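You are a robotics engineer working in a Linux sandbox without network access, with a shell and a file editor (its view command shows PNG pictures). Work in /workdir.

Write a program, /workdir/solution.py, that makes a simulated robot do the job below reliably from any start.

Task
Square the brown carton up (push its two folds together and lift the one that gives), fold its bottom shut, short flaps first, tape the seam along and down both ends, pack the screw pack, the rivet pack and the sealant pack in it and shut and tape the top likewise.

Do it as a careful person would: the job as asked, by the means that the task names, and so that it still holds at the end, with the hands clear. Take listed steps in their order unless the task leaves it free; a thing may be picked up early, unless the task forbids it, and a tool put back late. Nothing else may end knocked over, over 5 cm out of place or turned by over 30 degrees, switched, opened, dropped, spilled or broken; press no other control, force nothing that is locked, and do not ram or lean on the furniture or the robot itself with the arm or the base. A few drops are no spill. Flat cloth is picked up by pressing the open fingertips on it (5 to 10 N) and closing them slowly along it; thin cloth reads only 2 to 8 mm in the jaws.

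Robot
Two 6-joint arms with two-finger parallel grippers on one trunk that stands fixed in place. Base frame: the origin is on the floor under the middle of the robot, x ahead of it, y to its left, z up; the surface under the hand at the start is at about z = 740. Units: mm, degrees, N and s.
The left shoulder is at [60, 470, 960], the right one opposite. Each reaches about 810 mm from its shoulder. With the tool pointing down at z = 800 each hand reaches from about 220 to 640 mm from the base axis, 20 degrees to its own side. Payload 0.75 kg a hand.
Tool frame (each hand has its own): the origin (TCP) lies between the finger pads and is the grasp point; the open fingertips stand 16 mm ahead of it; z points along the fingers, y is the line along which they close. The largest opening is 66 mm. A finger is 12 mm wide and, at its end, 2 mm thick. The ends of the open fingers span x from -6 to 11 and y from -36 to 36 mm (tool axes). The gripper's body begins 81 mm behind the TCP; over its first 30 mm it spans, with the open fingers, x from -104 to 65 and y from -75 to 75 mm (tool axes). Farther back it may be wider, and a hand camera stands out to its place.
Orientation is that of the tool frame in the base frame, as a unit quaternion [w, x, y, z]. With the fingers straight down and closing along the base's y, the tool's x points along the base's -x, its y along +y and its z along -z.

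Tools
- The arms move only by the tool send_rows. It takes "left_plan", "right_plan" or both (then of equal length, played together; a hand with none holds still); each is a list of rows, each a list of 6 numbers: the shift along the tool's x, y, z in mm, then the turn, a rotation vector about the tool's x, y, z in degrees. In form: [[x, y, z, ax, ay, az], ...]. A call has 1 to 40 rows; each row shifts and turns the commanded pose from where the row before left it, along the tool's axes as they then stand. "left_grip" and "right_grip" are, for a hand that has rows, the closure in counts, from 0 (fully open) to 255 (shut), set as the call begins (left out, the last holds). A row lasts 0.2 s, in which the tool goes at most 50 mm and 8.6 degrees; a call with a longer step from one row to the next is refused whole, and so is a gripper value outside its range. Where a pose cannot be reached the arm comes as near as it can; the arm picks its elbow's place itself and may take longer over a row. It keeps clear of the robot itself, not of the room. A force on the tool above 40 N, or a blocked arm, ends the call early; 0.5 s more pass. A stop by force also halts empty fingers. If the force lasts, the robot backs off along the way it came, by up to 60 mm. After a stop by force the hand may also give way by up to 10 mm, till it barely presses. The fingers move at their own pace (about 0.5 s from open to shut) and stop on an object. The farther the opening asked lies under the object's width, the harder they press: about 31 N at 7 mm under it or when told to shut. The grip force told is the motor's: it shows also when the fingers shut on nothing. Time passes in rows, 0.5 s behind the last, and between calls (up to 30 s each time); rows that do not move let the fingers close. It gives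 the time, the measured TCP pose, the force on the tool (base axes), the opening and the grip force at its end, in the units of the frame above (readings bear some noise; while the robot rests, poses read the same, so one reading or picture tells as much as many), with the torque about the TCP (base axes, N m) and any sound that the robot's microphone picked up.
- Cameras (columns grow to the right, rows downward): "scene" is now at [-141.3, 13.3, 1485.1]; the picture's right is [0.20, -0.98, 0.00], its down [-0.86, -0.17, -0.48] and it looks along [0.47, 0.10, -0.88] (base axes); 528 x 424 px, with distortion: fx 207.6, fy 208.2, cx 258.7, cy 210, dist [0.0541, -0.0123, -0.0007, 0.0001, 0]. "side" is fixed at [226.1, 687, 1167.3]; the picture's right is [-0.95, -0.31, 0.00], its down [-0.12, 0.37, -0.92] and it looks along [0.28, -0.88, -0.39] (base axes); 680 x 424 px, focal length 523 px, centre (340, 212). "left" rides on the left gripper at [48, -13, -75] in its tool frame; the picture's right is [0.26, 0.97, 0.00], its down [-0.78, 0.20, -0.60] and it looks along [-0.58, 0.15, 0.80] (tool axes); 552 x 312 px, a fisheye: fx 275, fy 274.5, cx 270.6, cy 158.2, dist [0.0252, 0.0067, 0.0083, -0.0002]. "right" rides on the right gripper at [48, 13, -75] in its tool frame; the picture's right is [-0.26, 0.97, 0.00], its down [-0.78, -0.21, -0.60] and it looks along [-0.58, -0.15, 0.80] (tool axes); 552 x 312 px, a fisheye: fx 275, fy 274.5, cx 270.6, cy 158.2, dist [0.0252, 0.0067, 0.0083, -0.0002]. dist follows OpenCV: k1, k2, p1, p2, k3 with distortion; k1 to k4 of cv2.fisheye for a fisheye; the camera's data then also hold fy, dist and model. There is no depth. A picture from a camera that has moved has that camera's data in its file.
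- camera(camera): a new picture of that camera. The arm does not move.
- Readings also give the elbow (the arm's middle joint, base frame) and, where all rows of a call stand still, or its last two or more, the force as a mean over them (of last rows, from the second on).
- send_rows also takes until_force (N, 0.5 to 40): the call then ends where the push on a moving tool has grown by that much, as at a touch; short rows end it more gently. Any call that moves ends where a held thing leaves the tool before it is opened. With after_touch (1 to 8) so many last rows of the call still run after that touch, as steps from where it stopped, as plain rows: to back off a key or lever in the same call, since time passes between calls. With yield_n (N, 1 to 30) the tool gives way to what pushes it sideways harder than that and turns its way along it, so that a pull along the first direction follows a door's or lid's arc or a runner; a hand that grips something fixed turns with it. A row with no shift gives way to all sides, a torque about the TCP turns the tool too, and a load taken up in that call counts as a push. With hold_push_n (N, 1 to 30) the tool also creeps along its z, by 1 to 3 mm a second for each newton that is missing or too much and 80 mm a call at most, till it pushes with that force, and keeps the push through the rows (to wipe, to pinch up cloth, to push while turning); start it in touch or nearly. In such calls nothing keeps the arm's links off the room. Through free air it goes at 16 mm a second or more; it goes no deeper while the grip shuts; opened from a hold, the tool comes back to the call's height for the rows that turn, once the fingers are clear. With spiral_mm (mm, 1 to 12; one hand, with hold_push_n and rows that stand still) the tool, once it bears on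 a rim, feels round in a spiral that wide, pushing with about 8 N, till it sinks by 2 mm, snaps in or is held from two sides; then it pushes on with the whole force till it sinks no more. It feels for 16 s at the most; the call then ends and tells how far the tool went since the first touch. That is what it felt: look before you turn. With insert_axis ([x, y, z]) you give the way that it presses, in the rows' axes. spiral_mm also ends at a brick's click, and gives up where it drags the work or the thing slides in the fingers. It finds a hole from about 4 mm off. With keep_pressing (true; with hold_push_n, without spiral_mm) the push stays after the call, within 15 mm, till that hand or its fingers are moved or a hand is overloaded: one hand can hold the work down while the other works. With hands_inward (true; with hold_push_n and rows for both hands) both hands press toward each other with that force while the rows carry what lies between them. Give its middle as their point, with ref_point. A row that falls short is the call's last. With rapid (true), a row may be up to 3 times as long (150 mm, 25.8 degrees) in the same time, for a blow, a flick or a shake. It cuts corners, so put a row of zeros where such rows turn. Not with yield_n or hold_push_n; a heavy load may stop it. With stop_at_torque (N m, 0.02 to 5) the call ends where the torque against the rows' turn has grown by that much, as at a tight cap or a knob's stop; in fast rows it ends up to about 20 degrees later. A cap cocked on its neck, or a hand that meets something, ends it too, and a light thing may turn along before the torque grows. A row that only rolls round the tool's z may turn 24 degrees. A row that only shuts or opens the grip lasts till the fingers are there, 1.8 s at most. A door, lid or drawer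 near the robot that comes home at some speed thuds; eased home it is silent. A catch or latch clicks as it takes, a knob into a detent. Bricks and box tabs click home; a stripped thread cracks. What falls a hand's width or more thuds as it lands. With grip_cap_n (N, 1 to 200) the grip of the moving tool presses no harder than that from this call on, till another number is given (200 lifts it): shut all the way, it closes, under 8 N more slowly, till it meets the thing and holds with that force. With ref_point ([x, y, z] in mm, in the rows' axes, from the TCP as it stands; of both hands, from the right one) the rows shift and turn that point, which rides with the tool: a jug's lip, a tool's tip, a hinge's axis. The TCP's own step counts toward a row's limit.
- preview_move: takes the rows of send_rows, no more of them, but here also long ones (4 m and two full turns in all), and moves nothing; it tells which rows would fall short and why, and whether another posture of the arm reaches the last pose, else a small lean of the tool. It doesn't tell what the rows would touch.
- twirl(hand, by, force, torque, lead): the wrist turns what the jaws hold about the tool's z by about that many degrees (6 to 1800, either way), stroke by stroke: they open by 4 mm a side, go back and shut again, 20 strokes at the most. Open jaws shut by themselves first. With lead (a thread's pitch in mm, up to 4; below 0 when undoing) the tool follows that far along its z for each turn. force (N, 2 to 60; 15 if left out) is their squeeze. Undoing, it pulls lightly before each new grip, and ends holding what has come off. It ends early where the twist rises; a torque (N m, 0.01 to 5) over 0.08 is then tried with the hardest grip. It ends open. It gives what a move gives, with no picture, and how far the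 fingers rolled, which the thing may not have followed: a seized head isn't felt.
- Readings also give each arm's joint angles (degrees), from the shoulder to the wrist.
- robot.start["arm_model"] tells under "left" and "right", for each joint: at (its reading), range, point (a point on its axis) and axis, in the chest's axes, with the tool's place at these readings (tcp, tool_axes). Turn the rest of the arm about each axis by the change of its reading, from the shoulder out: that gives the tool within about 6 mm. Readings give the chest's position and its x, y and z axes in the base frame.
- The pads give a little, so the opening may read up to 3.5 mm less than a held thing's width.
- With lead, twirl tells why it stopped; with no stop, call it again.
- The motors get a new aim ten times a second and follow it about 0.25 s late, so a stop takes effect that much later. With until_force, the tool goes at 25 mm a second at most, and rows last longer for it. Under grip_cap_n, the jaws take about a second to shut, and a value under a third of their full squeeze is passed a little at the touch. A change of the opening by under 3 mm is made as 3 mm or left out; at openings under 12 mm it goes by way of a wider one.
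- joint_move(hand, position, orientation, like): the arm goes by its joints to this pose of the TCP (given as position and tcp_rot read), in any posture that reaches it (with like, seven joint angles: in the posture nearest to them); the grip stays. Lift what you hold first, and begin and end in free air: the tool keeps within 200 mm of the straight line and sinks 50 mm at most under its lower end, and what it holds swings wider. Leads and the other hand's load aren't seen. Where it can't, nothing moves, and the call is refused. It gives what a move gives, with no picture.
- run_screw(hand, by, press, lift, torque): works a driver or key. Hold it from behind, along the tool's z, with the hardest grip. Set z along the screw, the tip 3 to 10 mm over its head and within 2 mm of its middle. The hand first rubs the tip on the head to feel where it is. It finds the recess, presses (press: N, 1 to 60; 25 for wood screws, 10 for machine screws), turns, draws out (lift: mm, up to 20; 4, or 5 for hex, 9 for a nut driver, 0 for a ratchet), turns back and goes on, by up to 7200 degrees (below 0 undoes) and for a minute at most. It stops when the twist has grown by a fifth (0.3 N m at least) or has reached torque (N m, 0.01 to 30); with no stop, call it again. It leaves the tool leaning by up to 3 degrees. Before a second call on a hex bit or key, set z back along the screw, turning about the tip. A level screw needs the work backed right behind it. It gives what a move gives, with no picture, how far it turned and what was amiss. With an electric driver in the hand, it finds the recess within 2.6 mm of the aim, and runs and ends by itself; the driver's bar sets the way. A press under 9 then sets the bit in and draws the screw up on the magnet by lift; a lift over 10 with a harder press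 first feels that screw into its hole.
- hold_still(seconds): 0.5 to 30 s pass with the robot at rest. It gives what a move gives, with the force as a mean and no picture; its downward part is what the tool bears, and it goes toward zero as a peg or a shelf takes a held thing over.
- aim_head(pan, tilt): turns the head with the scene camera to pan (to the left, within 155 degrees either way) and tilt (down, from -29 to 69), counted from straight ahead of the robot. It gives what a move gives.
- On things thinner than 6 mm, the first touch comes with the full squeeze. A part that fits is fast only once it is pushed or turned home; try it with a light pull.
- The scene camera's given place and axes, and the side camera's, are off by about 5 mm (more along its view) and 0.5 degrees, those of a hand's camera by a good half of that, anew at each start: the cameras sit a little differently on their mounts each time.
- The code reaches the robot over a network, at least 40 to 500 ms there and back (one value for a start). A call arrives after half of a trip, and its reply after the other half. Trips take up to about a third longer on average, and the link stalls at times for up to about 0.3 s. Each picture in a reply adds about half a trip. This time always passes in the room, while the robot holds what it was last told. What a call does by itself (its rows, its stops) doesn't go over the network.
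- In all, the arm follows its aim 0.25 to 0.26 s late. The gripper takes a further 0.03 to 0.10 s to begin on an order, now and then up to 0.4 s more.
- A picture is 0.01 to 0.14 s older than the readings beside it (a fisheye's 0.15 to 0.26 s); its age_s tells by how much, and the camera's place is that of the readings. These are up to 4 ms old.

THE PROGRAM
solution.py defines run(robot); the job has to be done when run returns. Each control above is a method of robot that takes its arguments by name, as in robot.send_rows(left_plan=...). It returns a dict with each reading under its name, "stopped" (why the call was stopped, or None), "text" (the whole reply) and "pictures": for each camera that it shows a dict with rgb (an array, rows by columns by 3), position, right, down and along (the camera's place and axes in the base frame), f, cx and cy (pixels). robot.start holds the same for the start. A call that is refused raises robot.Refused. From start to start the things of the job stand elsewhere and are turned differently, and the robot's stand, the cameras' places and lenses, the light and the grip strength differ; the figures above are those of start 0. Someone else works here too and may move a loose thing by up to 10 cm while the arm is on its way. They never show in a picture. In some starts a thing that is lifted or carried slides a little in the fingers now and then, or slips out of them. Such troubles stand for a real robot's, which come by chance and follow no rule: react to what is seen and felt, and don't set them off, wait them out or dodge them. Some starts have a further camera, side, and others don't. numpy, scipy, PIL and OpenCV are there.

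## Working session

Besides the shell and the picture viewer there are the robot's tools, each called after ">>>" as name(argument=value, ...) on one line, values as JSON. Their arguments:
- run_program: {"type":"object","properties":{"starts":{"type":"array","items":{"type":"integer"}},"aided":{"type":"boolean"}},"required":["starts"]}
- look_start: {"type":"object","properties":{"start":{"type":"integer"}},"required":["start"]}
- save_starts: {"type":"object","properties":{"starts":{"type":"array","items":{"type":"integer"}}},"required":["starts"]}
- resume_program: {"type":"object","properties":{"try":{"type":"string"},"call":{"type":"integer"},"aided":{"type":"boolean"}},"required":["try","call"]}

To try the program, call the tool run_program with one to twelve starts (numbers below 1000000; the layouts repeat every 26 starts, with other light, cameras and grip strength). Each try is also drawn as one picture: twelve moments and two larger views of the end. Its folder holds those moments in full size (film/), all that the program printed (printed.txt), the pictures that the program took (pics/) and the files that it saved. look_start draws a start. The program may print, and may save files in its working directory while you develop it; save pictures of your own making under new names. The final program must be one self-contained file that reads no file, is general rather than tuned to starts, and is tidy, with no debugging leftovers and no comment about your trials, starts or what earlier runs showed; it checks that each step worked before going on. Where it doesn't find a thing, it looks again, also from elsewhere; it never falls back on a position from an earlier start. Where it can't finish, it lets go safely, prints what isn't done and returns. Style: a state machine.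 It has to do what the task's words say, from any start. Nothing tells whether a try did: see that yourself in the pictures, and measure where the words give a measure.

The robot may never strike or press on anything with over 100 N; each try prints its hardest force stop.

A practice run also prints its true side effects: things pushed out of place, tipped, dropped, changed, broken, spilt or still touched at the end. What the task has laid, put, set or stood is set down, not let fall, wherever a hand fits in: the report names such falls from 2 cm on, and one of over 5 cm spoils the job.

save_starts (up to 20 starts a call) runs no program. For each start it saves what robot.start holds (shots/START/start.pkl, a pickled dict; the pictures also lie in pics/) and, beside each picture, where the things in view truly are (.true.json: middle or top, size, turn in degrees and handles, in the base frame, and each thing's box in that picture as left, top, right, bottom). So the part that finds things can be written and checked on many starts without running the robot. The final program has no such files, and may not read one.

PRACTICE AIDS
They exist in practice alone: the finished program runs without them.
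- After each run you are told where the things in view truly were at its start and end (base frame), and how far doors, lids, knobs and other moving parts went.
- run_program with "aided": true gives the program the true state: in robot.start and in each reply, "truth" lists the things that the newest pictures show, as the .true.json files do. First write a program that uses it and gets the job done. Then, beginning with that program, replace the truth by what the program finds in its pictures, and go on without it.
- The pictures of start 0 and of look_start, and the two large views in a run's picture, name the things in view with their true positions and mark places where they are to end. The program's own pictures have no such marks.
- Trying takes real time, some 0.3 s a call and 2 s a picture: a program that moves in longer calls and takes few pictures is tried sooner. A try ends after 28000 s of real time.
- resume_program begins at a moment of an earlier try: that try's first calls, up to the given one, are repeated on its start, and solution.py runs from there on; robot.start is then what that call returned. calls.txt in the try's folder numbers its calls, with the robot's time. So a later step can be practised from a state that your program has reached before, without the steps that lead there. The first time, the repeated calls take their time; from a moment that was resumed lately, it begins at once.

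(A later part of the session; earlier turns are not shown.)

>>> run_program(starts=[221,48,33,26,27,28,49,50,51,31], aided=true)

```text
start 221: the program ran to its end; ended at 279 s after 150 calls; force stops 3, the hardest at 50 N; side effects: parcel screws is still touched; parcel rivets is still touched; parcel sealant is still touched; picture: runs/095_start221/film.png
truly, at the start (base frame, mm): brown carton middle [387.0, -268.0, 742.0], turned -107.0 degrees; screw pack middle [306.0, -41.0, 760.0], turned -10.0 degrees; brown carton inside top [345.0, -254.0, 828.0], turned -107.0 degrees; rivet pack middle [342.0, 84.0, 758.0], turned -78.0 degrees; sealant pack middle [436.0, -50.0, 757.0], turned -83.0 degrees; brown carton back wall middle [337.0, -430.0, 752.0], turned to 178.0 degrees (shut 90.0, open 0.0); brown carton back top flap middle [426.0, -458.0, 752.0], turned to 0.0 degrees (shut 90.0, open 0.0); brown carton back bottom flap middle [247.0, -402.0, 752.0], turned to 0.0 degrees (shut 90.0, open 0.0); brown carton left bottom flap middle [312.0, -207.0, 749.0], turned to 0.0 degrees (shut 90.0, open 0.0); brown carton left wall middle [398.0, -234.0, 749.0], turned to 2.0 degrees (shut 90.0, open 0.0); brown carton front top flap middle [477.0, -296.0, 742.0], turned to 0.0 degrees (shut 90.0, open 0.0); brown carton front bottom flap middle [298.0, -240.0, 742.0], turned to 0.0 degrees (shut 90.0, open 0.0); red tape gun middle [434.0, -649.0, 769.0], turned -3.0 degrees; brown carton left top flap middle [484.0, -261.0, 749.0], turned to 0.0 degrees (shut 90.0, open 0.0); carton leaflet middle [713.0, -215.0, 873.0], turned -89.0 degrees
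truly, at the end (base frame, mm): brown carton middle [388.0, -267.0, 742.0], turned -107.0 degrees; screw pack middle [70.0, -87.0, 853.0], turned -90.0 degrees; brown carton inside top [345.0, -253.0, 828.0], turned -107.0 degrees; rivet pack middle [73.0, -1.0, 851.0], turned -90.0 degrees; sealant pack middle [64.0, 94.0, 850.0], turned -90.0 degrees; brown carton back wall middle [337.0, -429.0, 752.0], turned to 178.0 degrees (shut 90.0, open 0.0); brown carton back top flap middle [427.0, -457.0, 752.0], turned to -0.0 degrees (shut 90.0, open 0.0); brown carton back bottom flap middle [247.0, -401.0, 752.0], turned to -0.0 degrees (shut 90.0, open 0.0)
truly, parts that move: brown carton back wall turns from 90 (shut) to 0 (open) degrees: 178 at the start, 178 to 178 on the way, 178 at the end; brown carton back top flap turns from 90 (shut) to 0 (open) degrees: 0 at the start, 0 to 0 on the way, -0 at the end; brown carton back bottom flap turns from 90 (shut) to 0 (open) degrees: 0 at the start, 0 to 0 on the way, -0 at the end; brown carton left bottom flap turns from 90 (shut) to 0 (open) degrees: 0 at the start, 0 to 0 on the way, -0 at the end; brown carton left wall turns from 90 (shut) to 0 (open) degrees: 2 at the start, 2 to 2 on the way, 2 at the end; brown carton front top flap turns from 90 (shut) to 0 (open) degrees: 0 at the start, 0 to 0 on the way, 0 at the end; brown carton front bottom flap turns from 90 (shut) to 0 (open) degrees: 0 at the start, 0 to 0 on the way, 0 at the end; brown carton left top flap turns from 90 (shut) to 0 (open) degrees: 0 at the start, 0 to 0 on the way, -0 at the end
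Not done: squaring the carton up, shutting and taping its bottom, packing the screw pack, packing the rivet pack, packing the sealant pack, shutting and taping its top

start 48: the program ran to its end; ended at 307 s after 166 calls; force stops 3, the hardest at 45 N; side effects: parcel screws is still touched; parcel rivets is still touched; parcel sealant is still touched; picture: runs/095_start48/film.png
truly, at the start (base frame, mm): brown carton middle [337.0, -125.0, 742.0], turned -68.0 degrees; screw pack middle [326.0, 148.0, 760.0], turned -61.0 degrees; brown carton inside top [295.0, -142.0, 828.0], turned -68.0 degrees; rivet pack middle [425.0, 275.0, 758.0], turned -95.0 degrees; sealant pack middle [475.0, 166.0, 757.0], turned -85.0 degrees; brown carton left wall middle [324.0, -93.0, 749.0], turned to 2.0 degrees (shut 90.0, open 0.0); brown carton left bottom flap middle [240.0, -126.0, 749.0], turned to 0.0 degrees (shut 90.0, open 0.0); brown carton front bottom flap middle [249.0, -160.0, 742.0], turned to 0.0 degrees (shut 90.0, open 0.0); brown carton left top flap middle [407.0, -60.0, 749.0], turned to 0.0 degrees (shut 90.0, open 0.0); brown carton front top flap middle [424.0, -91.0, 742.0], turned to 0.0 degrees (shut 90.0, open 0.0); brown carton back wall middle [399.0, -283.0, 752.0], turned to 178.0 degrees (shut 90.0, open 0.0); brown carton back bottom flap middle [312.0, -318.0, 752.0], turned to 0.0 degrees (shut 90.0, open 0.0); brown carton back top flap middle [486.0, -249.0, 752.0], turned to 0.0 degrees (shut 90.0, open 0.0); red tape gun middle [411.0, -460.0, 769.0], turned -9.0 degrees
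truly, at the end (base frame, mm): brown carton middle [436.0, -108.0, 742.0], turned -80.0 degrees; screw pack middle [78.0, -90.0, 853.0], turned -91.0 degrees; brown carton inside top [392.0, -116.0, 828.0], turned -80.0 degrees; rivet pack middle [83.0, -2.0, 851.0], turned -91.0 degrees; sealant pack middle [86.0, 88.0, 850.0], turned -90.0 degrees; red tape gun middle [414.0, -459.0, 769.0], turned -10.0 degrees
truly, parts that move: brown carton left wall turns from 90 (shut) to 0 (open) degrees: 2 at the start, 2 to 2 on the way, 2 at the end; brown carton left bottom flap turns from 90 (shut) to 0 (open) degrees: 0 at the start, 0 to 0 on the way, 0 at the end; brown carton front bottom flap turns from 90 (shut) to 0 (open) degrees: 0 at the start, 0 to 0 on the way, 0 at the end; brown carton left top flap turns from 90 (shut) to 0 (open) degrees: 0 at the start, 0 to 0 on the way, 0 at the end; brown carton front top flap turns from 90 (shut) to 0 (open) degrees: 0 at the start, 0 to 0 on the way, 0 at the end; brown carton back wall turns from 90 (shut) to 0 (open) degrees: 178 at the start, 178 to 178 on the way, 178 at the end; brown carton back bottom flap turns from 90 (shut) to 0 (open) degrees: 0 at the start, 0 to 0 on the way, 0 at the end; brown carton back top flap turns from 90 (shut) to 0 (open) degrees: 0 at the start, -0.5 to 0 on the way, -0.5 at the end
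Not done: squaring the carton up, shutting and taping its bottom, packing the screw pack, packing the rivet pack, packing the sealant pack, shutting and taping its top

start 33: the program ran to its end; ended at 547 s after 251 calls; force stops 0; side effects: parcel screws is still touched; parcel rivets is still touched; parcel sealant is still touched; picture: runs/095_start33/film.png
truly, at the start (base frame, mm): brown carton middle [438.0, -223.0, 742.0], turned -87.0 degrees; screw pack middle [332.0, -5.0, 760.0], turned -50.0 degrees; brown carton inside top [393.0, -226.0, 828.0], turned -87.0 degrees; rivet pack middle [456.0, 118.0, 758.0], turned -74.0 degrees; sealant pack middle [535.0, 8.0, 757.0], turned -88.0 degrees; brown carton left bottom flap middle [346.0, -193.0, 749.0], turned to 0.0 degrees (shut 90.0, open 0.0); brown carton left wall middle [436.0, -188.0, 749.0], turned to 2.0 degrees (shut 90.0, open 0.0); brown carton front bottom flap middle [344.0, -228.0, 742.0], turned to 0.0 degrees (shut 90.0, open 0.0); brown carton left top flap middle [526.0, -184.0, 749.0], turned to 0.0 degrees (shut 90.0, open 0.0); brown carton back bottom flap middle [352.0, -398.0, 752.0], turned to 0.0 degrees (shut 90.0, open 0.0); brown carton front top flap middle [531.0, -219.0, 742.0], turned to 0.0 degrees (shut 90.0, open 0.0); brown carton back wall middle [446.0, -393.0, 752.0], turned to 178.0 degrees (shut 90.0, open 0.0); brown carton right bottom flap middle [358.0, -433.0, 745.0], turned to -0.0 degrees (shut 90.0, open 0.0); brown carton right wall middle [448.0, -428.0, 745.0], turned to 2.0 degrees (shut 90.0, open 0.0); brown carton back top flap middle [540.0, -388.0, 752.0], turned to 0.0 degrees (shut 90.0, open 0.0); brown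 carton right top flap middle [538.0, -424.0, 745.0], turned to -0.0 degrees (shut 90.0, open 0.0)
truly, at the end (base frame, mm): brown carton middle [398.0, -156.0, 876.0], turned -73.0 degrees; screw pack middle [80.0, -88.0, 853.0], turned -91.0 degrees; rivet pack middle [81.0, 3.0, 851.0], turned -91.0 degrees; sealant pack middle [87.0, 94.0, 850.0], turned -91.0 degrees; brown carton front bottom flap middle [414.0, -151.0, 967.0], turned to 22.9 degrees (shut 90.0, open 0.0); brown carton right bottom flap middle [506.0, -207.0, 924.0], turned to 88.4 degrees (shut 90.0, open 0.0); brown carton right wall middle [518.0, -248.0, 876.0], turned to 88.7 degrees (shut 90.0, open 0.0)
truly, parts that move: brown carton left bottom flap turns from 90 (shut) to 0 (open) degrees: 0 at the start, 0 to 92.1 on the way, 86.5 at the end; brown carton left wall turns from 90 (shut) to 0 (open) degrees: 2 at the start, 2 to 90.7 on the way, 88.7 at the end; brown carton front bottom flap turns from 90 (shut) to 0 (open) degrees: 0 at the start, -0.4 to 48.8 on the way, 22.9 at the end; brown carton left top flap turns from 90 (shut) to 0 (open) degrees: 0 at the start, -0.3 to 0 on the way, -0.3 at the end; brown carton back bottom flap turns from 90 (shut) to 0 (open) degrees: 0 at the start, -7.8 to 90.3 on the way, 51.6 at the end; brown carton front top flap turns from 90 (shut) to 0 (open) degrees: 0 at the start, -12.3 to 3.6 on the way, -1 at the end; brown carton back wall turns from 90 (shut) to 0 (open) degrees: 178 at the start, 89.3 to 178 on the way, 91.3 at the end; brown carton right bottom flap turns from 90 (shut) to 0 (open) degrees: -0 at the start, -1.2 to 104.1 on the way, 88.4 at the end
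Not done: shutting and taping its bottom, packing the screw pack, packing the rivet pack, packing the sealant pack, shutting and taping its top

start 26: the program ran to its end; ended at 317 s after 161 calls; force stops 1, the hardest at 40 N; side effects: parcel screws is still touched; parcel rivets is still touched; parcel sealant is still touched; picture: runs/095_start26/film.png
truly, at the start (base frame, mm): brown carton middle [480.0, -120.0, 742.0], turned -119.0 degrees; screw pack middle [335.0, 146.0, 760.0], turned -3.0 degrees; brown carton inside top [441.0, -99.0, 828.0], turned -119.0 degrees; rivet pack middle [428.0, 231.0, 758.0], turned -87.0 degrees; sealant pack middle [552.0, 128.0, 757.0], turned -63.0 degrees; brown carton back bottom flap middle [316.0, -225.0, 752.0], turned to 0.0 degrees (shut 90.0, open 0.0); brown carton front bottom flap middle [398.0, -76.0, 742.0], turned to 0.0 degrees (shut 90.0, open 0.0); brown carton left bottom flap middle [418.0, -47.0, 749.0], turned to 0.0 degrees (shut 90.0, open 0.0); brown carton right bottom flap middle [303.0, -257.0, 745.0], turned to -0.0 degrees (shut 90.0, open 0.0); brown carton back wall middle [399.0, -270.0, 752.0], turned to 178.0 degrees (shut 90.0, open 0.0); brown carton left wall middle [497.0, -90.0, 749.0], turned to 2.0 degrees (shut 90.0, open 0.0); brown carton back top flap middle [481.0, -315.0, 752.0], turned to 0.0 degrees (shut 90.0, open 0.0); brown carton front top flap middle [562.0, -165.0, 742.0], turned to 0.0 degrees (shut 90.0, open 0.0); brown carton left top flap middle [576.0, -133.0, 749.0], turned to 0.0 degrees (shut 90.0, open 0.0)
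truly, at the end (base frame, mm): brown carton middle [480.0, -98.0, 742.0], turned -83.0 degrees; screw pack middle [84.0, -87.0, 853.0], turned -90.0 degrees; brown carton inside top [436.0, -103.0, 828.0], turned -83.0 degrees; rivet pack middle [89.0, 2.0, 851.0], turned -90.0 degrees; sealant pack middle [82.0, 91.0, 850.0], turned -91.0 degrees; red tape gun middle [475.0, -533.0, 769.0], turned -4.0 degrees
truly, parts that move: brown carton back bottom flap turns from 90 (shut) to 0 (open) degrees: 0 at the start, 0 to 0 on the way, 0 at the end; brown carton front bottom flap turns from 90 (shut) to 0 (open) degrees: 0 at the start, 0 to 0 on the way, 0 at the end; brown carton left bottom flap turns from 90 (shut) to 0 (open) degrees: 0 at the start, 0 to 0 on the way, 0 at the end; brown carton right bottom flap turns from 90 (shut) to 0 (open) degrees: -0 at the start, -0 to -0 on the way, 0 at the end; brown carton back wall turns from 90 (shut) to 0 (open) degrees: 178 at the start, 178 to 178 on the way, 178 at the end; brown carton left wall turns from 90 (shut) to 0 (open) degrees: 2 at the start, 2 to 2 on the way, 2 at the end; brown carton back top flap turns from 90 (shut) to 0 (open) degrees: 0 at the start, -1.2 to 0 on the way, -1 at the end; brown carton front top flap turns from 90 (shut) to 0 (open) degrees: 0 at the start, 0 to 0.7 on the way, 0.6 at the end
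Not done: squaring the carton up, shutting and taping its bottom, packing the screw pack, packing the rivet pack, packing the sealant pack, shutting and taping its top

start 27: the program ran to its end; ended at 674 s after 311 calls; force stops 0; side effects: parcel screws is still touched; parcel rivets is still touched; parcel sealant is still touched; picture: runs/095_start27/film.png
truly, at the start (base frame, mm): brown carton middle [392.0, -99.0, 742.0], turned -58.0 degrees; screw pack middle [377.0, 96.0, 760.0], turned -120.0 degrees; brown carton inside top [354.0, -122.0, 828.0], turned -58.0 degrees; rivet pack middle [428.0, 209.0, 758.0], turned -78.0 degrees; sealant pack middle [591.0, 114.0, 757.0], turned -32.0 degrees; brown carton back bottom flap middle [402.0, -292.0, 752.0], turned to 0.0 degrees (shut 90.0, open 0.0); brown carton back wall middle [482.0, -243.0, 752.0], turned to 178.0 degrees (shut 90.0, open 0.0); brown carton right bottom flap middle [424.0, -320.0, 745.0], turned to -0.0 degrees (shut 90.0, open 0.0); brown carton right wall middle [500.0, -273.0, 745.0], turned to 2.0 degrees (shut 90.0, open 0.0); brown carton front bottom flap middle [312.0, -148.0, 742.0], turned to 0.0 degrees (shut 90.0, open 0.0); brown carton back top flap middle [561.0, -194.0, 752.0], turned to 0.0 degrees (shut 90.0, open 0.0); brown carton left bottom flap middle [297.0, -116.0, 749.0], turned to 0.0 degrees (shut 90.0, open 0.0); brown carton left wall middle [374.0, -69.0, 749.0], turned to 2.0 degrees (shut 90.0, open 0.0); brown carton right top flap middle [577.0, -225.0, 745.0], turned to -0.0 degrees (shut 90.0, open 0.0); brown carton left top flap middle [450.0, -21.0, 749.0], turned to 0.0 degrees (shut 90.0, open 0.0); brown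 carton front top flap middle [472.0, -49.0, 742.0], turned to 0.0 degrees (shut 90.0, open 0.0)
truly, at the end (base frame, mm): brown carton middle [414.0, -142.0, 876.0], turned -111.0 degrees; screw pack middle [79.0, -88.0, 853.0], turned -90.0 degrees; brown carton inside top [495.0, -174.0, 921.0], turned -111.0 degrees; rivet pack middle [79.0, 2.0, 851.0], turned -90.0 degrees; sealant pack middle [77.0, 95.0, 850.0], turned -90.0 degrees; brown carton right bottom flap middle [466.0, -244.0, 927.0], turned to 85.4 degrees (shut 90.0, open 0.0); brown carton right wall middle [452.0, -284.0, 876.0], turned to 92.1 degrees (shut 90.0, open 0.0); brown carton front bottom flap middle [412.0, -142.0, 970.0], turned to -2.4 degrees (shut 90.0, open 0.0); brown carton back bottom flap middle [547.0, -188.0, 955.0], turned to 49.7 degrees (shut 90.0, open 0.0); red tape gun middle [429.0, -514.0, 769.0], turned 1.0 degrees; brown carton right top flap middle [452.0, -284.0, 787.0], turned to 0.4 degrees (shut 90.0, open 0.0)
truly, parts that move: brown carton back bottom flap turns from 90 (shut) to 0 (open) degrees: 0 at the start, -8.9 to 90.3 on the way, 49.7 at the end; brown carton back wall turns from 90 (shut) to 0 (open) degrees: 178 at the start, 87.9 to 178 on the way, 87.9 at the end; brown carton right bottom flap turns from 90 (shut) to 0 (open) degrees: -0 at the start, -0.7 to 93.2 on the way, 85.4 at the end; brown carton right wall turns from 90 (shut) to 0 (open) degrees: 2 at the start, 2 to 92.1 on the way, 92.1 at the end; brown carton front bottom flap turns from 90 (shut) to 0 (open) degrees: 0 at the start, -13.9 to 49 on the way, -2.4 at the end; brown carton back top flap turns from 90 (shut) to 0 (open) degrees: 0 at the start, -1.6 to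 7.5 on the way, 1.7 at the end; brown carton left bottom flap turns from 90 (shut) to 0 (open) degrees: 0 at the start, 0 to 110.9 on the way, 88.9 at the end; brown carton left wall turns from 90 (shut) to 0 (open) degrees: 2 at the start, 2 to 92.1 on the way, 92.1 at the end
Not done: shutting and taping its bottom, packing the screw pack, packing the rivet pack, packing the sealant pack, shutting and taping its top

start 28: the program ran to its end; ended at 594 s after 269 calls; force stops 0; side effects: parcel screws is still touched; parcel rivets is still touched; parcel sealant is still touched; picture: runs/095_start28/film.png
truly, at the start (base frame, mm): brown carton middle [519.0, -160.0, 742.0], turned -111.0 degrees; screw pack middle [329.0, 69.0, 760.0], turned 140.0 degrees; brown carton inside top [478.0, -145.0, 828.0], turned -111.0 degrees; rivet pack middle [476.0, 123.0, 758.0], turned -118.0 degrees; sealant pack middle [469.0, 36.0, 757.0], turned -80.0 degrees; brown carton back bottom flap middle [372.0, -286.0, 752.0], turned to 0.0 degrees (shut 90.0, open 0.0); brown carton right bottom flap middle [363.0, -321.0, 745.0], turned to -0.0 degrees (shut 90.0, open 0.0); brown carton front bottom flap middle [432.0, -127.0, 742.0], turned to 0.0 degrees (shut 90.0, open 0.0); brown carton back wall middle [460.0, -319.0, 752.0], turned to 178.0 degrees (shut 90.0, open 0.0); brown carton left bottom flap middle [448.0, -96.0, 749.0], turned to 0.0 degrees (shut 90.0, open 0.0); brown carton left wall middle [532.0, -127.0, 749.0], turned to 2.0 degrees (shut 90.0, open 0.0); brown carton back top flap middle [548.0, -352.0, 752.0], turned to 0.0 degrees (shut 90.0, open 0.0); brown carton front top flap middle [607.0, -193.0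, 742.0], turned to 0.0 degrees (shut 90.0, open 0.0); brown carton left top flap middle [616.0, -159.0, 749.0], turned to 0.0 degrees (shut 90.0, open 0.0)
truly, at the end (base frame, mm): brown carton middle [410.0, -153.0, 876.0], turned -71.0 degrees; screw pack middle [80.0, -91.0, 853.0], turned 90.0 degrees; brown carton inside top [493.0, -125.0, 921.0], turned -71.0 degrees; rivet pack middle [82.0, 87.0, 851.0], turned -89.0 degrees; sealant pack middle [81.0, -2.0, 850.0], turned -90.0 degrees; brown carton front bottom flap middle [428.0, -147.0, 966.0], turned to 25.8 degrees (shut 90.0, open 0.0); brown carton right bottom flap middle [520.0, -202.0, 924.0], turned to 88.9 degrees (shut 90.0, open 0.0); brown carton right wall middle [533.0, -244.0, 876.0], turned to 87.9 degrees (shut 90.0, open 0.0); brown carton back bottom flap middle [544.0, -114.0, 953.0], turned to 52.6 degrees (shut 90.0, open 0.0)
truly, parts that move: brown carton back bottom flap turns from 90 (shut) to 0 (open) degrees: 0 at the start, -8 to 90.3 on the way, 52.6 at the end; brown carton right bottom flap turns from 90 (shut) to 0 (open) degrees: -0 at the start, -0 to 108.4 on the way, 88.9 at the end; brown carton front bottom flap turns from 90 (shut) to 0 (open) degrees: 0 at the start, -0.8 to 47.4 on the way, 25.8 at the end; brown carton back wall turns from 90 (shut) to 0 (open) degrees: 178 at the start, 89.4 to 178 on the way, 92.1 at the end; brown carton left bottom flap turns from 90 (shut) to 0 (open) degrees: 0 at the start, 0 to 101.5 on the way, 88.2 at the end; brown carton left wall turns from 90 (shut) to 0 (open) degrees: 2 at the start, 2 to 90.6 on the way, 87.9 at the end; brown carton back top flap turns from 90 (shut) to 0 (open) degrees: 0 at the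 start, -2.1 to 8.7 on the way, 1.3 at the end; brown carton front top flap turns from 90 (shut) to 0 (open) degrees: 0 at the start, -14 to 2.6 on the way, -1 at the end
Not done: shutting and taping its bottom, packing the screw pack, packing the rivet pack, packing the sealant pack, shutting and taping its top

start 49: the program ran to its end; ended at 915 s after 456 calls; force stops 0; side effects: none; picture: runs/095_start49/film.png
truly, at the start (base frame, mm): screw pack middle [327.0, 110.0, 760.0], turned -103.0 degrees; brown carton inside top [382.0, -145.0, 828.0], turned -90.0 degrees; rivet pack middle [467.0, 156.0, 758.0], turned -95.0 degrees; sealant pack middle [556.0, 111.0, 757.0], turned -10.0 degrees; brown carton back wall middle [427.0, -315.0, 752.0], turned to 178.0 degrees (shut 90.0, open 0.0); brown carton back top flap middle [521.0, -314.0, 752.0], turned to 0.0 degrees (shut 90.0, open 0.0); brown carton back bottom flap middle [334.0, -315.0, 752.0], turned to 0.0 degrees (shut 90.0, open 0.0); brown carton front top flap middle [520.0, -144.0, 742.0], turned to 0.0 degrees (shut 90.0, open 0.0); brown carton left wall middle [426.0, -110.0, 749.0], turned to 2.0 degrees (shut 90.0, open 0.0); brown carton front bottom flap middle [333.0, -145.0, 742.0], turned to 0.0 degrees (shut 90.0, open 0.0); brown carton left top flap middle [516.0, -109.0, 749.0], turned to 0.0 degrees (shut 90.0, open 0.0); brown carton left bottom flap middle [336.0, -110.0, 749.0], turned to 0.0 degrees (shut 90.0, open 0.0); red tape gun middle [446.0, -568.0, 769.0], turned 16.0 degrees
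truly, at the end (base frame, mm): brown carton middle [517.0, -129.0, 792.0], turned -83.0 degrees; screw pack middle [466.0, -88.0, 767.0], turned 13.0 degrees; brown carton right top flap middle [440.0, -220.0, 841.0], turned to 87.6 degrees (shut 90.0, open 0.0); red tape gun middle [446.0, -571.0, 769.0], turned 16.0 degrees; brown carton back top flap middle [366.0, -153.0, 881.0], turned to 29.5 degrees (shut 90.0, open 0.0); brown carton right wall middle [447.0, -263.0, 792.0], turned to 88.5 degrees (shut 90.0, open 0.0)
truly, parts that move: brown carton back wall turns from 90 (shut) to 0 (open) degrees: 178 at the start, 89.7 to 178 on the way, 91.5 at the end; brown carton back top flap turns from 90 (shut) to 0 (open) degrees: 0 at the start, -1.3 to 54.4 on the way, 29.5 at the end; brown carton back bottom flap turns from 90 (shut) to 0 (open) degrees: 0 at the start, -7.9 to 90.3 on the way, 90 at the end; brown carton front top flap turns from 90 (shut) to 0 (open) degrees: 0 at the start, -8.3 to 90.3 on the way, 52.7 at the end; brown carton left wall turns from 90 (shut) to 0 (open) degrees: 2 at the start, 2 to 90.4 on the way, 88.5 at the end; brown carton front bottom flap turns from 90 (shut) to 0 (open) degrees: 0 at the start, -0.9 to 90.3 on the way, 90 at the end; brown carton left top flap turns from 90 (shut) to 0 (open) degrees: 0 at the start, -0.3 to 110.6 on the way, 88.6 at the end; brown carton left bottom flap turns from 90 (shut) to 0 (open) degrees: 0 at the start, 0 to 97.6 on the way, 89.7 at the end
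Not done: shutting and taping its top

start 50: the program ran to its end; ended at 576 s after 254 calls; force stops 0; side effects: parcel screws is still touched; parcel rivets is still touched; parcel sealant is still touched; picture: runs/095_start50/film.png
truly, at the start (base frame, mm): screw pack middle [326.0, 44.0, 760.0], turned -74.0 degrees; brown carton inside top [443.0, -232.0, 828.0], turned -91.0 degrees; rivet pack middle [446.0, 109.0, 758.0], turned -69.0 degrees; sealant pack middle [503.0, -4.0, 757.0], turned -122.0 degrees; brown carton back bottom flap middle [392.0, -401.0, 752.0], turned to 0.0 degrees (shut 90.0, open 0.0); brown carton front bottom flap middle [394.0, -231.0, 742.0], turned to 0.0 degrees (shut 90.0, open 0.0); brown carton left bottom flap middle [398.0, -196.0, 749.0], turned to 0.0 degrees (shut 90.0, open 0.0); brown carton back wall middle [486.0, -402.0, 752.0], turned to 178.0 degrees (shut 90.0, open 0.0); brown carton left wall middle [488.0, -197.0, 749.0], turned to 2.0 degrees (shut 90.0, open 0.0); brown carton back top flap middle [580.0, -404.0, 752.0], turned to 0.0 degrees (shut 90.0, open 0.0); brown carton front top flap middle [582.0, -234.0, 742.0], turned to 0.0 degrees (shut 90.0, open 0.0); brown carton left top flap middle [578.0, -199.0, 749.0], turned to 0.0 degrees (shut 90.0, open 0.0); red tape gun middle [432.0, -623.0, 769.0], turned -11.0 degrees
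truly, at the end (base frame, mm): brown carton middle [406.0, -161.0, 876.0], turned -70.0 degrees; screw pack middle [83.0, -89.0, 853.0], turned -90.0 degrees; brown carton inside top [488.0, -131.0, 921.0], turned -70.0 degrees; rivet pack middle [86.0, -4.0, 851.0], turned -90.0 degrees; sealant pack middle [79.0, 85.0, 850.0], turned -90.0 degrees; brown carton front bottom flap middle [422.0, -155.0, 967.0], turned to 22.3 degrees (shut 90.0, open 0.0); brown carton right bottom flap middle [517.0, -207.0, 924.0], turned to 88.8 degrees (shut 90.0, open 0.0); brown carton right wall middle [531.0, -248.0, 876.0], turned to 88.1 degrees (shut 90.0, open 0.0); red tape gun middle [432.0, -623.0, 769.0], turned -11.0 degrees; brown carton back bottom flap middle [539.0, -118.0, 953.0], turned to 52.7 degrees (shut 90.0, open 0.0)
truly, parts that move: brown carton back bottom flap turns from 90 (shut) to 0 (open) degrees: 0 at the start, -8.5 to 90.3 on the way, 52.7 at the end; brown carton front bottom flap turns from 90 (shut) to 0 (open) degrees: 0 at the start, -0.4 to 49.4 on the way, 22.3 at the end; brown carton left bottom flap turns from 90 (shut) to 0 (open) degrees: 0 at the start, 0 to 98.9 on the way, 87.9 at the end; brown carton back wall turns from 90 (shut) to 0 (open) degrees: 178 at the start, 89.7 to 178 on the way, 91.9 at the end; brown carton left wall turns from 90 (shut) to 0 (open) degrees: 2 at the start, 2 to 90.3 on the way, 88.1 at the end; brown carton back top flap turns from 90 (shut) to 0 (open) degrees: 0 at the start, -1.8 to 13.1 on the way, 1.4 at the end; brown carton front top flap turns from 90 (shut) to 0 (open) degrees: 0 at the start, -12 to 2.8 on the way, -1.4 at the end; brown carton left top flap turns from 90 (shut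) to 0 (open) degrees: 0 at the start, -0.2 to 0 on the way, -0.2 at the end
Not done: shutting and taping its bottom, packing the screw pack, packing the rivet pack, packing the sealant pack, shutting and taping its top

start 51: the program ran to its end; ended at 1025 s after 458 calls; force stops 0; side effects: none; picture: runs/095_start51/film.png
truly, at the start (base frame, mm): brown carton middle [395.0, -190.0, 742.0], turned -84.0 degrees; screw pack middle [370.0, 16.0, 760.0], turned -106.0 degrees; brown carton inside top [351.0, -195.0, 828.0], turned -84.0 degrees; rivet pack middle [446.0, 127.0, 758.0], turned -90.0 degrees; sealant pack middle [515.0, 12.0, 757.0], turned -58.0 degrees; brown carton back top flap middle [506.0, -349.0, 752.0], turned to 0.0 degrees (shut 90.0, open 0.0); brown carton back wall middle [413.0, -359.0, 752.0], turned to 178.0 degrees (shut 90.0, open 0.0); brown carton back bottom flap middle [319.0, -369.0, 752.0], turned to 0.0 degrees (shut 90.0, open 0.0); brown carton front top flap middle [488.0, -180.0, 742.0], turned to 0.0 degrees (shut 90.0, open 0.0); brown carton left top flap middle [481.0, -146.0, 749.0], turned to 0.0 degrees (shut 90.0, open 0.0); brown carton left wall middle [391.0, -155.0, 749.0], turned to 2.0 degrees (shut 90.0, open 0.0); brown carton front bottom flap middle [302.0, -200.0, 742.0], turned to 0.0 degrees (shut 90.0, open 0.0); red tape gun middle [484.0, -628.0, 769.0], turned -1.0 degrees; brown carton left bottom flap middle [302.0, -164.0, 749.0], turned to 0.0 degrees (shut 90.0, open 0.0); carton leaflet middle [801.0, -185.0, 873.0], turned -103.0 degrees
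truly, at the end (base frame, mm): brown carton middle [566.0, -203.0, 792.0], turned -112.0 degrees; screw pack middle [544.0, -142.0, 767.0], turned 166.0 degrees; brown carton inside top [485.0, -170.0, 748.0], turned -112.0 degrees; rivet pack middle [494.0, -240.0, 765.0], turned -21.0 degrees; sealant pack middle [453.0, -164.0, 764.0], turned 158.0 degrees; brown carton right top flap middle [454.0, -245.0, 842.0], turned to 86.1 degrees (shut 90.0, open 0.0); brown carton right wall middle [438.0, -285.0, 792.0], turned to 88.4 degrees (shut 90.0, open 0.0); brown carton back top flap middle [402.0, -141.0, 886.0], turned to -1.6 degrees (shut 90.0, open 0.0)
truly, parts that move: brown carton back top flap turns from 90 (shut) to 0 (open) degrees: 0 at the start, -16 to 44.2 on the way, -1.6 at the end; brown carton back wall turns from 90 (shut) to 0 (open) degrees: 178 at the start, 89.3 to 178 on the way, 91.6 at the end; brown carton back bottom flap turns from 90 (shut) to 0 (open) degrees: 0 at the start, -8.6 to 90.3 on the way, 90 at the end; brown carton front top flap turns from 90 (shut) to 0 (open) degrees: 0 at the start, -2.6 to 90.3 on the way, 51 at the end; brown carton left top flap turns from 90 (shut) to 0 (open) degrees: 0 at the start, -0.3 to 106.5 on the way, 88.6 at the end; brown carton left wall turns from 90 (shut) to 0 (open) degrees: 2 at the start, 2 to 90.8 on the way, 88.4 at the end; brown carton front bottom flap turns from 90 (shut) to 0 (open) degrees: 0 at the start, -0.5 to 90.3 on the way, 90 at the end; brown carton left bottom flap turns from 90 (shut) to 0 (open) degrees: 0 at the start, 0 to 94.6 on the way, 89.7 at the end
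Not done: shutting and taping its top

start 31: the program ran to its end; ended at 610 s after 273 calls; force stops 0; side effects: parcel screws is still touched; parcel rivets is still touched; parcel sealant is still touched; picture: runs/095_start31/film.png
truly, at the start (base frame, mm): brown carton middle [507.0, -209.0, 742.0], turned -95.0 degrees; screw pack middle [311.0, 74.0, 760.0], turned 59.0 degrees; brown carton inside top [462.0, -205.0, 828.0], turned -95.0 degrees; rivet pack middle [382.0, 189.0, 758.0], turned -88.0 degrees; sealant pack middle [483.0, 64.0, 757.0], turned -86.0 degrees; brown carton left bottom flap middle [420.0, -166.0, 749.0], turned to 0.0 degrees (shut 90.0, open 0.0); brown carton front bottom flap middle [413.0, -201.0, 742.0], turned to 0.0 degrees (shut 90.0, open 0.0); brown carton left wall middle [510.0, -174.0, 749.0], turned to 2.0 degrees (shut 90.0, open 0.0); brown carton back bottom flap middle [399.0, -370.0, 752.0], turned to 0.0 degrees (shut 90.0, open 0.0); brown carton back wall middle [493.0, -378.0, 752.0], turned to 178.0 degrees (shut 90.0, open 0.0); brown carton right bottom flap middle [400.0, -406.0, 745.0], turned to -0.0 degrees (shut 90.0, open 0.0); brown carton left top flap middle [599.0, -181.0, 749.0], turned to 0.0 degrees (shut 90.0, open 0.0); brown carton front top flap middle [600.0, -216.0, 742.0], turned to 0.0 degrees (shut 90.0, open 0.0); brown carton back top flap middle [586.0, -386.0, 752.0], turned to 0.0 degrees (shut 90.0, open 0.0); carton leaflet middle [744.0, -62.0, 873.0], turned -72.0 degrees; red tape gun middle [459.0, -568.0, 769.0], turned 3.0 degrees
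truly, at the end (base frame, mm): brown carton middle [341.0, -124.0, 876.0], turned -73.0 degrees; screw pack middle [81.0, -90.0, 853.0], turned 90.0 degrees; brown carton inside top [424.0, -99.0, 921.0], turned -73.0 degrees; rivet pack middle [81.0, -2.0, 851.0], turned -90.0 degrees; sealant pack middle [83.0, 87.0, 850.0], turned -90.0 degrees; brown carton right bottom flap middle [450.0, -176.0, 924.0], turned to 88.9 degrees (shut 90.0, open 0.0); brown carton right wall middle [461.0, -218.0, 876.0], turned to 87.8 degrees (shut 90.0, open 0.0); brown carton front bottom flap middle [351.0, -121.0, 969.0], turned to 13.8 degrees (shut 90.0, open 0.0); red tape gun middle [459.0, -568.0, 769.0], turned 3.0 degrees; brown carton back bottom flap middle [476.0, -89.0, 953.0], turned to 53.0 degrees (shut 90.0, open 0.0)
truly, parts that move: brown carton left bottom flap turns from 90 (shut) to 0 (open) degrees: 0 at the start, 0 to 96 on the way, 87.9 at the end; brown carton front bottom flap turns from 90 (shut) to 0 (open) degrees: 0 at the start, -1 to 48.6 on the way, 13.8 at the end; brown carton left wall turns from 90 (shut) to 0 (open) degrees: 2 at the start, 2 to 92.2 on the way, 87.8 at the end; brown carton back bottom flap turns from 90 (shut) to 0 (open) degrees: 0 at the start, -7.4 to 90.3 on the way, 53 at the end; brown carton back wall turns from 90 (shut) to 0 (open) degrees: 178 at the start, 87.8 to 178 on the way, 92.2 at the end; brown carton right bottom flap turns from 90 (shut) to 0 (open) degrees: -0 at the start, -0.8 to 99.1 on the way, 88.9 at the end; brown carton left top flap turns from 90 (shut) to 0 (open) degrees: 0 at the start, -22.5 to 0 on the way, -9.1 at the end; brown carton front top flap turns from 90 (shut) to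 0 (open) degrees: 0 at the start, -10.6 to 1.5 on the way, 0.7 at the end
Not done: shutting and taping its bottom, packing the screw pack, packing the rivet pack, packing the sealant pack, shutting and taping its top
```

```bash
cd /workdir && ls runs | tail -12 && grep "^!!" runs/095*/log.txt | cut -c1-220 | head -60
```

```text
094_start47
094_start48
095_start221
095_start26
095_start27
095_start28
095_start31
095_start33
095_start48
095_start49
095_start50
095_start51
runs/095_start221/log.txt:!! dev.Trouble: an arm was stopped on its way
runs/095_start221/log.txt:!! dev.Trouble: an arm was stopped on its way
runs/095_start221/log.txt:!! dev.Trouble: an arm was stopped on its way
runs/095_start221/log.txt:!! gave up
runs/095_start26/log.txt:!! dev.Trouble: an arm was stopped on its way
runs/095_start26/log.txt:!! gave up
runs/095_start27/log.txt:!! dev.Trouble: the carton has not opened
runs/095_start27/log.txt:!! dev.Trouble: the carton is not as it should be
runs/095_start27/log.txt:!! dev.Trouble: no tape has come off the roll
runs/095_start27/log.txt:!! gave up
runs/095_start28/log.txt:!! dev.Trouble: the long flaps have not gone down
runs/095_start28/log.txt:!! dev.Trouble: the carton is not as it should be
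runs/095_start28/log.txt:!! dev.Trouble: the right hand cannot get to [ 619. -216. 1024.]
runs/095_start28/log.txt:!! gave up
runs/095_start31/log.txt:!! dev.Trouble: the carton is not as it should be
runs/095_start31/log.txt:!! dev.Trouble: the carton is not as it should be
runs/095_start31/log.txt:!! dev.Trouble: the carton is not as it should be
runs/095_start31/log.txt:!! gave up
runs/095_start33/log.txt:!! dev.Trouble: the long flaps have not gone down
runs/095_start33/log.txt:!! dev.Trouble: the carton is not as it should be
runs/095_start33/log.txt:!! dev.Trouble: the right hand cannot get to [ 606. -211. 1024.]
runs/095_start33/log.txt:!! gave up
runs/095_start48/log.txt:!! dev.Trouble: an arm was stopped on its way
runs/095_start48/log.txt:!! dev.Trouble: an arm was stopped on its way
runs/095_start48/log.txt:!! dev.Trouble: an arm was stopped on its way
runs/095_start48/log.txt:!! gave up
runs/095_start49/log.txt:!! dev.Trouble: the carton is not as it should be
runs/095_start49/log.txt:!! dev.Trouble: the long flaps have not gone down
runs/095_start49/log.txt:!! dev.Trouble: the long flaps have not gone down
runs/095_start49/log.txt:!! gave up
runs/095_start50/log.txt:!! dev.Trouble: the screw pack is no longer where it was
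runs/095_start50/log.txt:!! dev.Trouble: the carton is not as it should be
runs/095_start50/log.txt:!! dev.Trouble: the carton is not as it should be
runs/095_start50/log.txt:!! gave up
runs/095_start51/log.txt:!! dev.Trouble: no tape has come off the roll
runs/095_start51/log.txt:!! dev.Trouble: the left hand cannot get to [561.   0. 856.]
runs/095_start51/log.txt:!! dev.Trouble: the left hand cannot get to [562.   0. 856.]
runs/095_start51/log.txt:!! gave up
```

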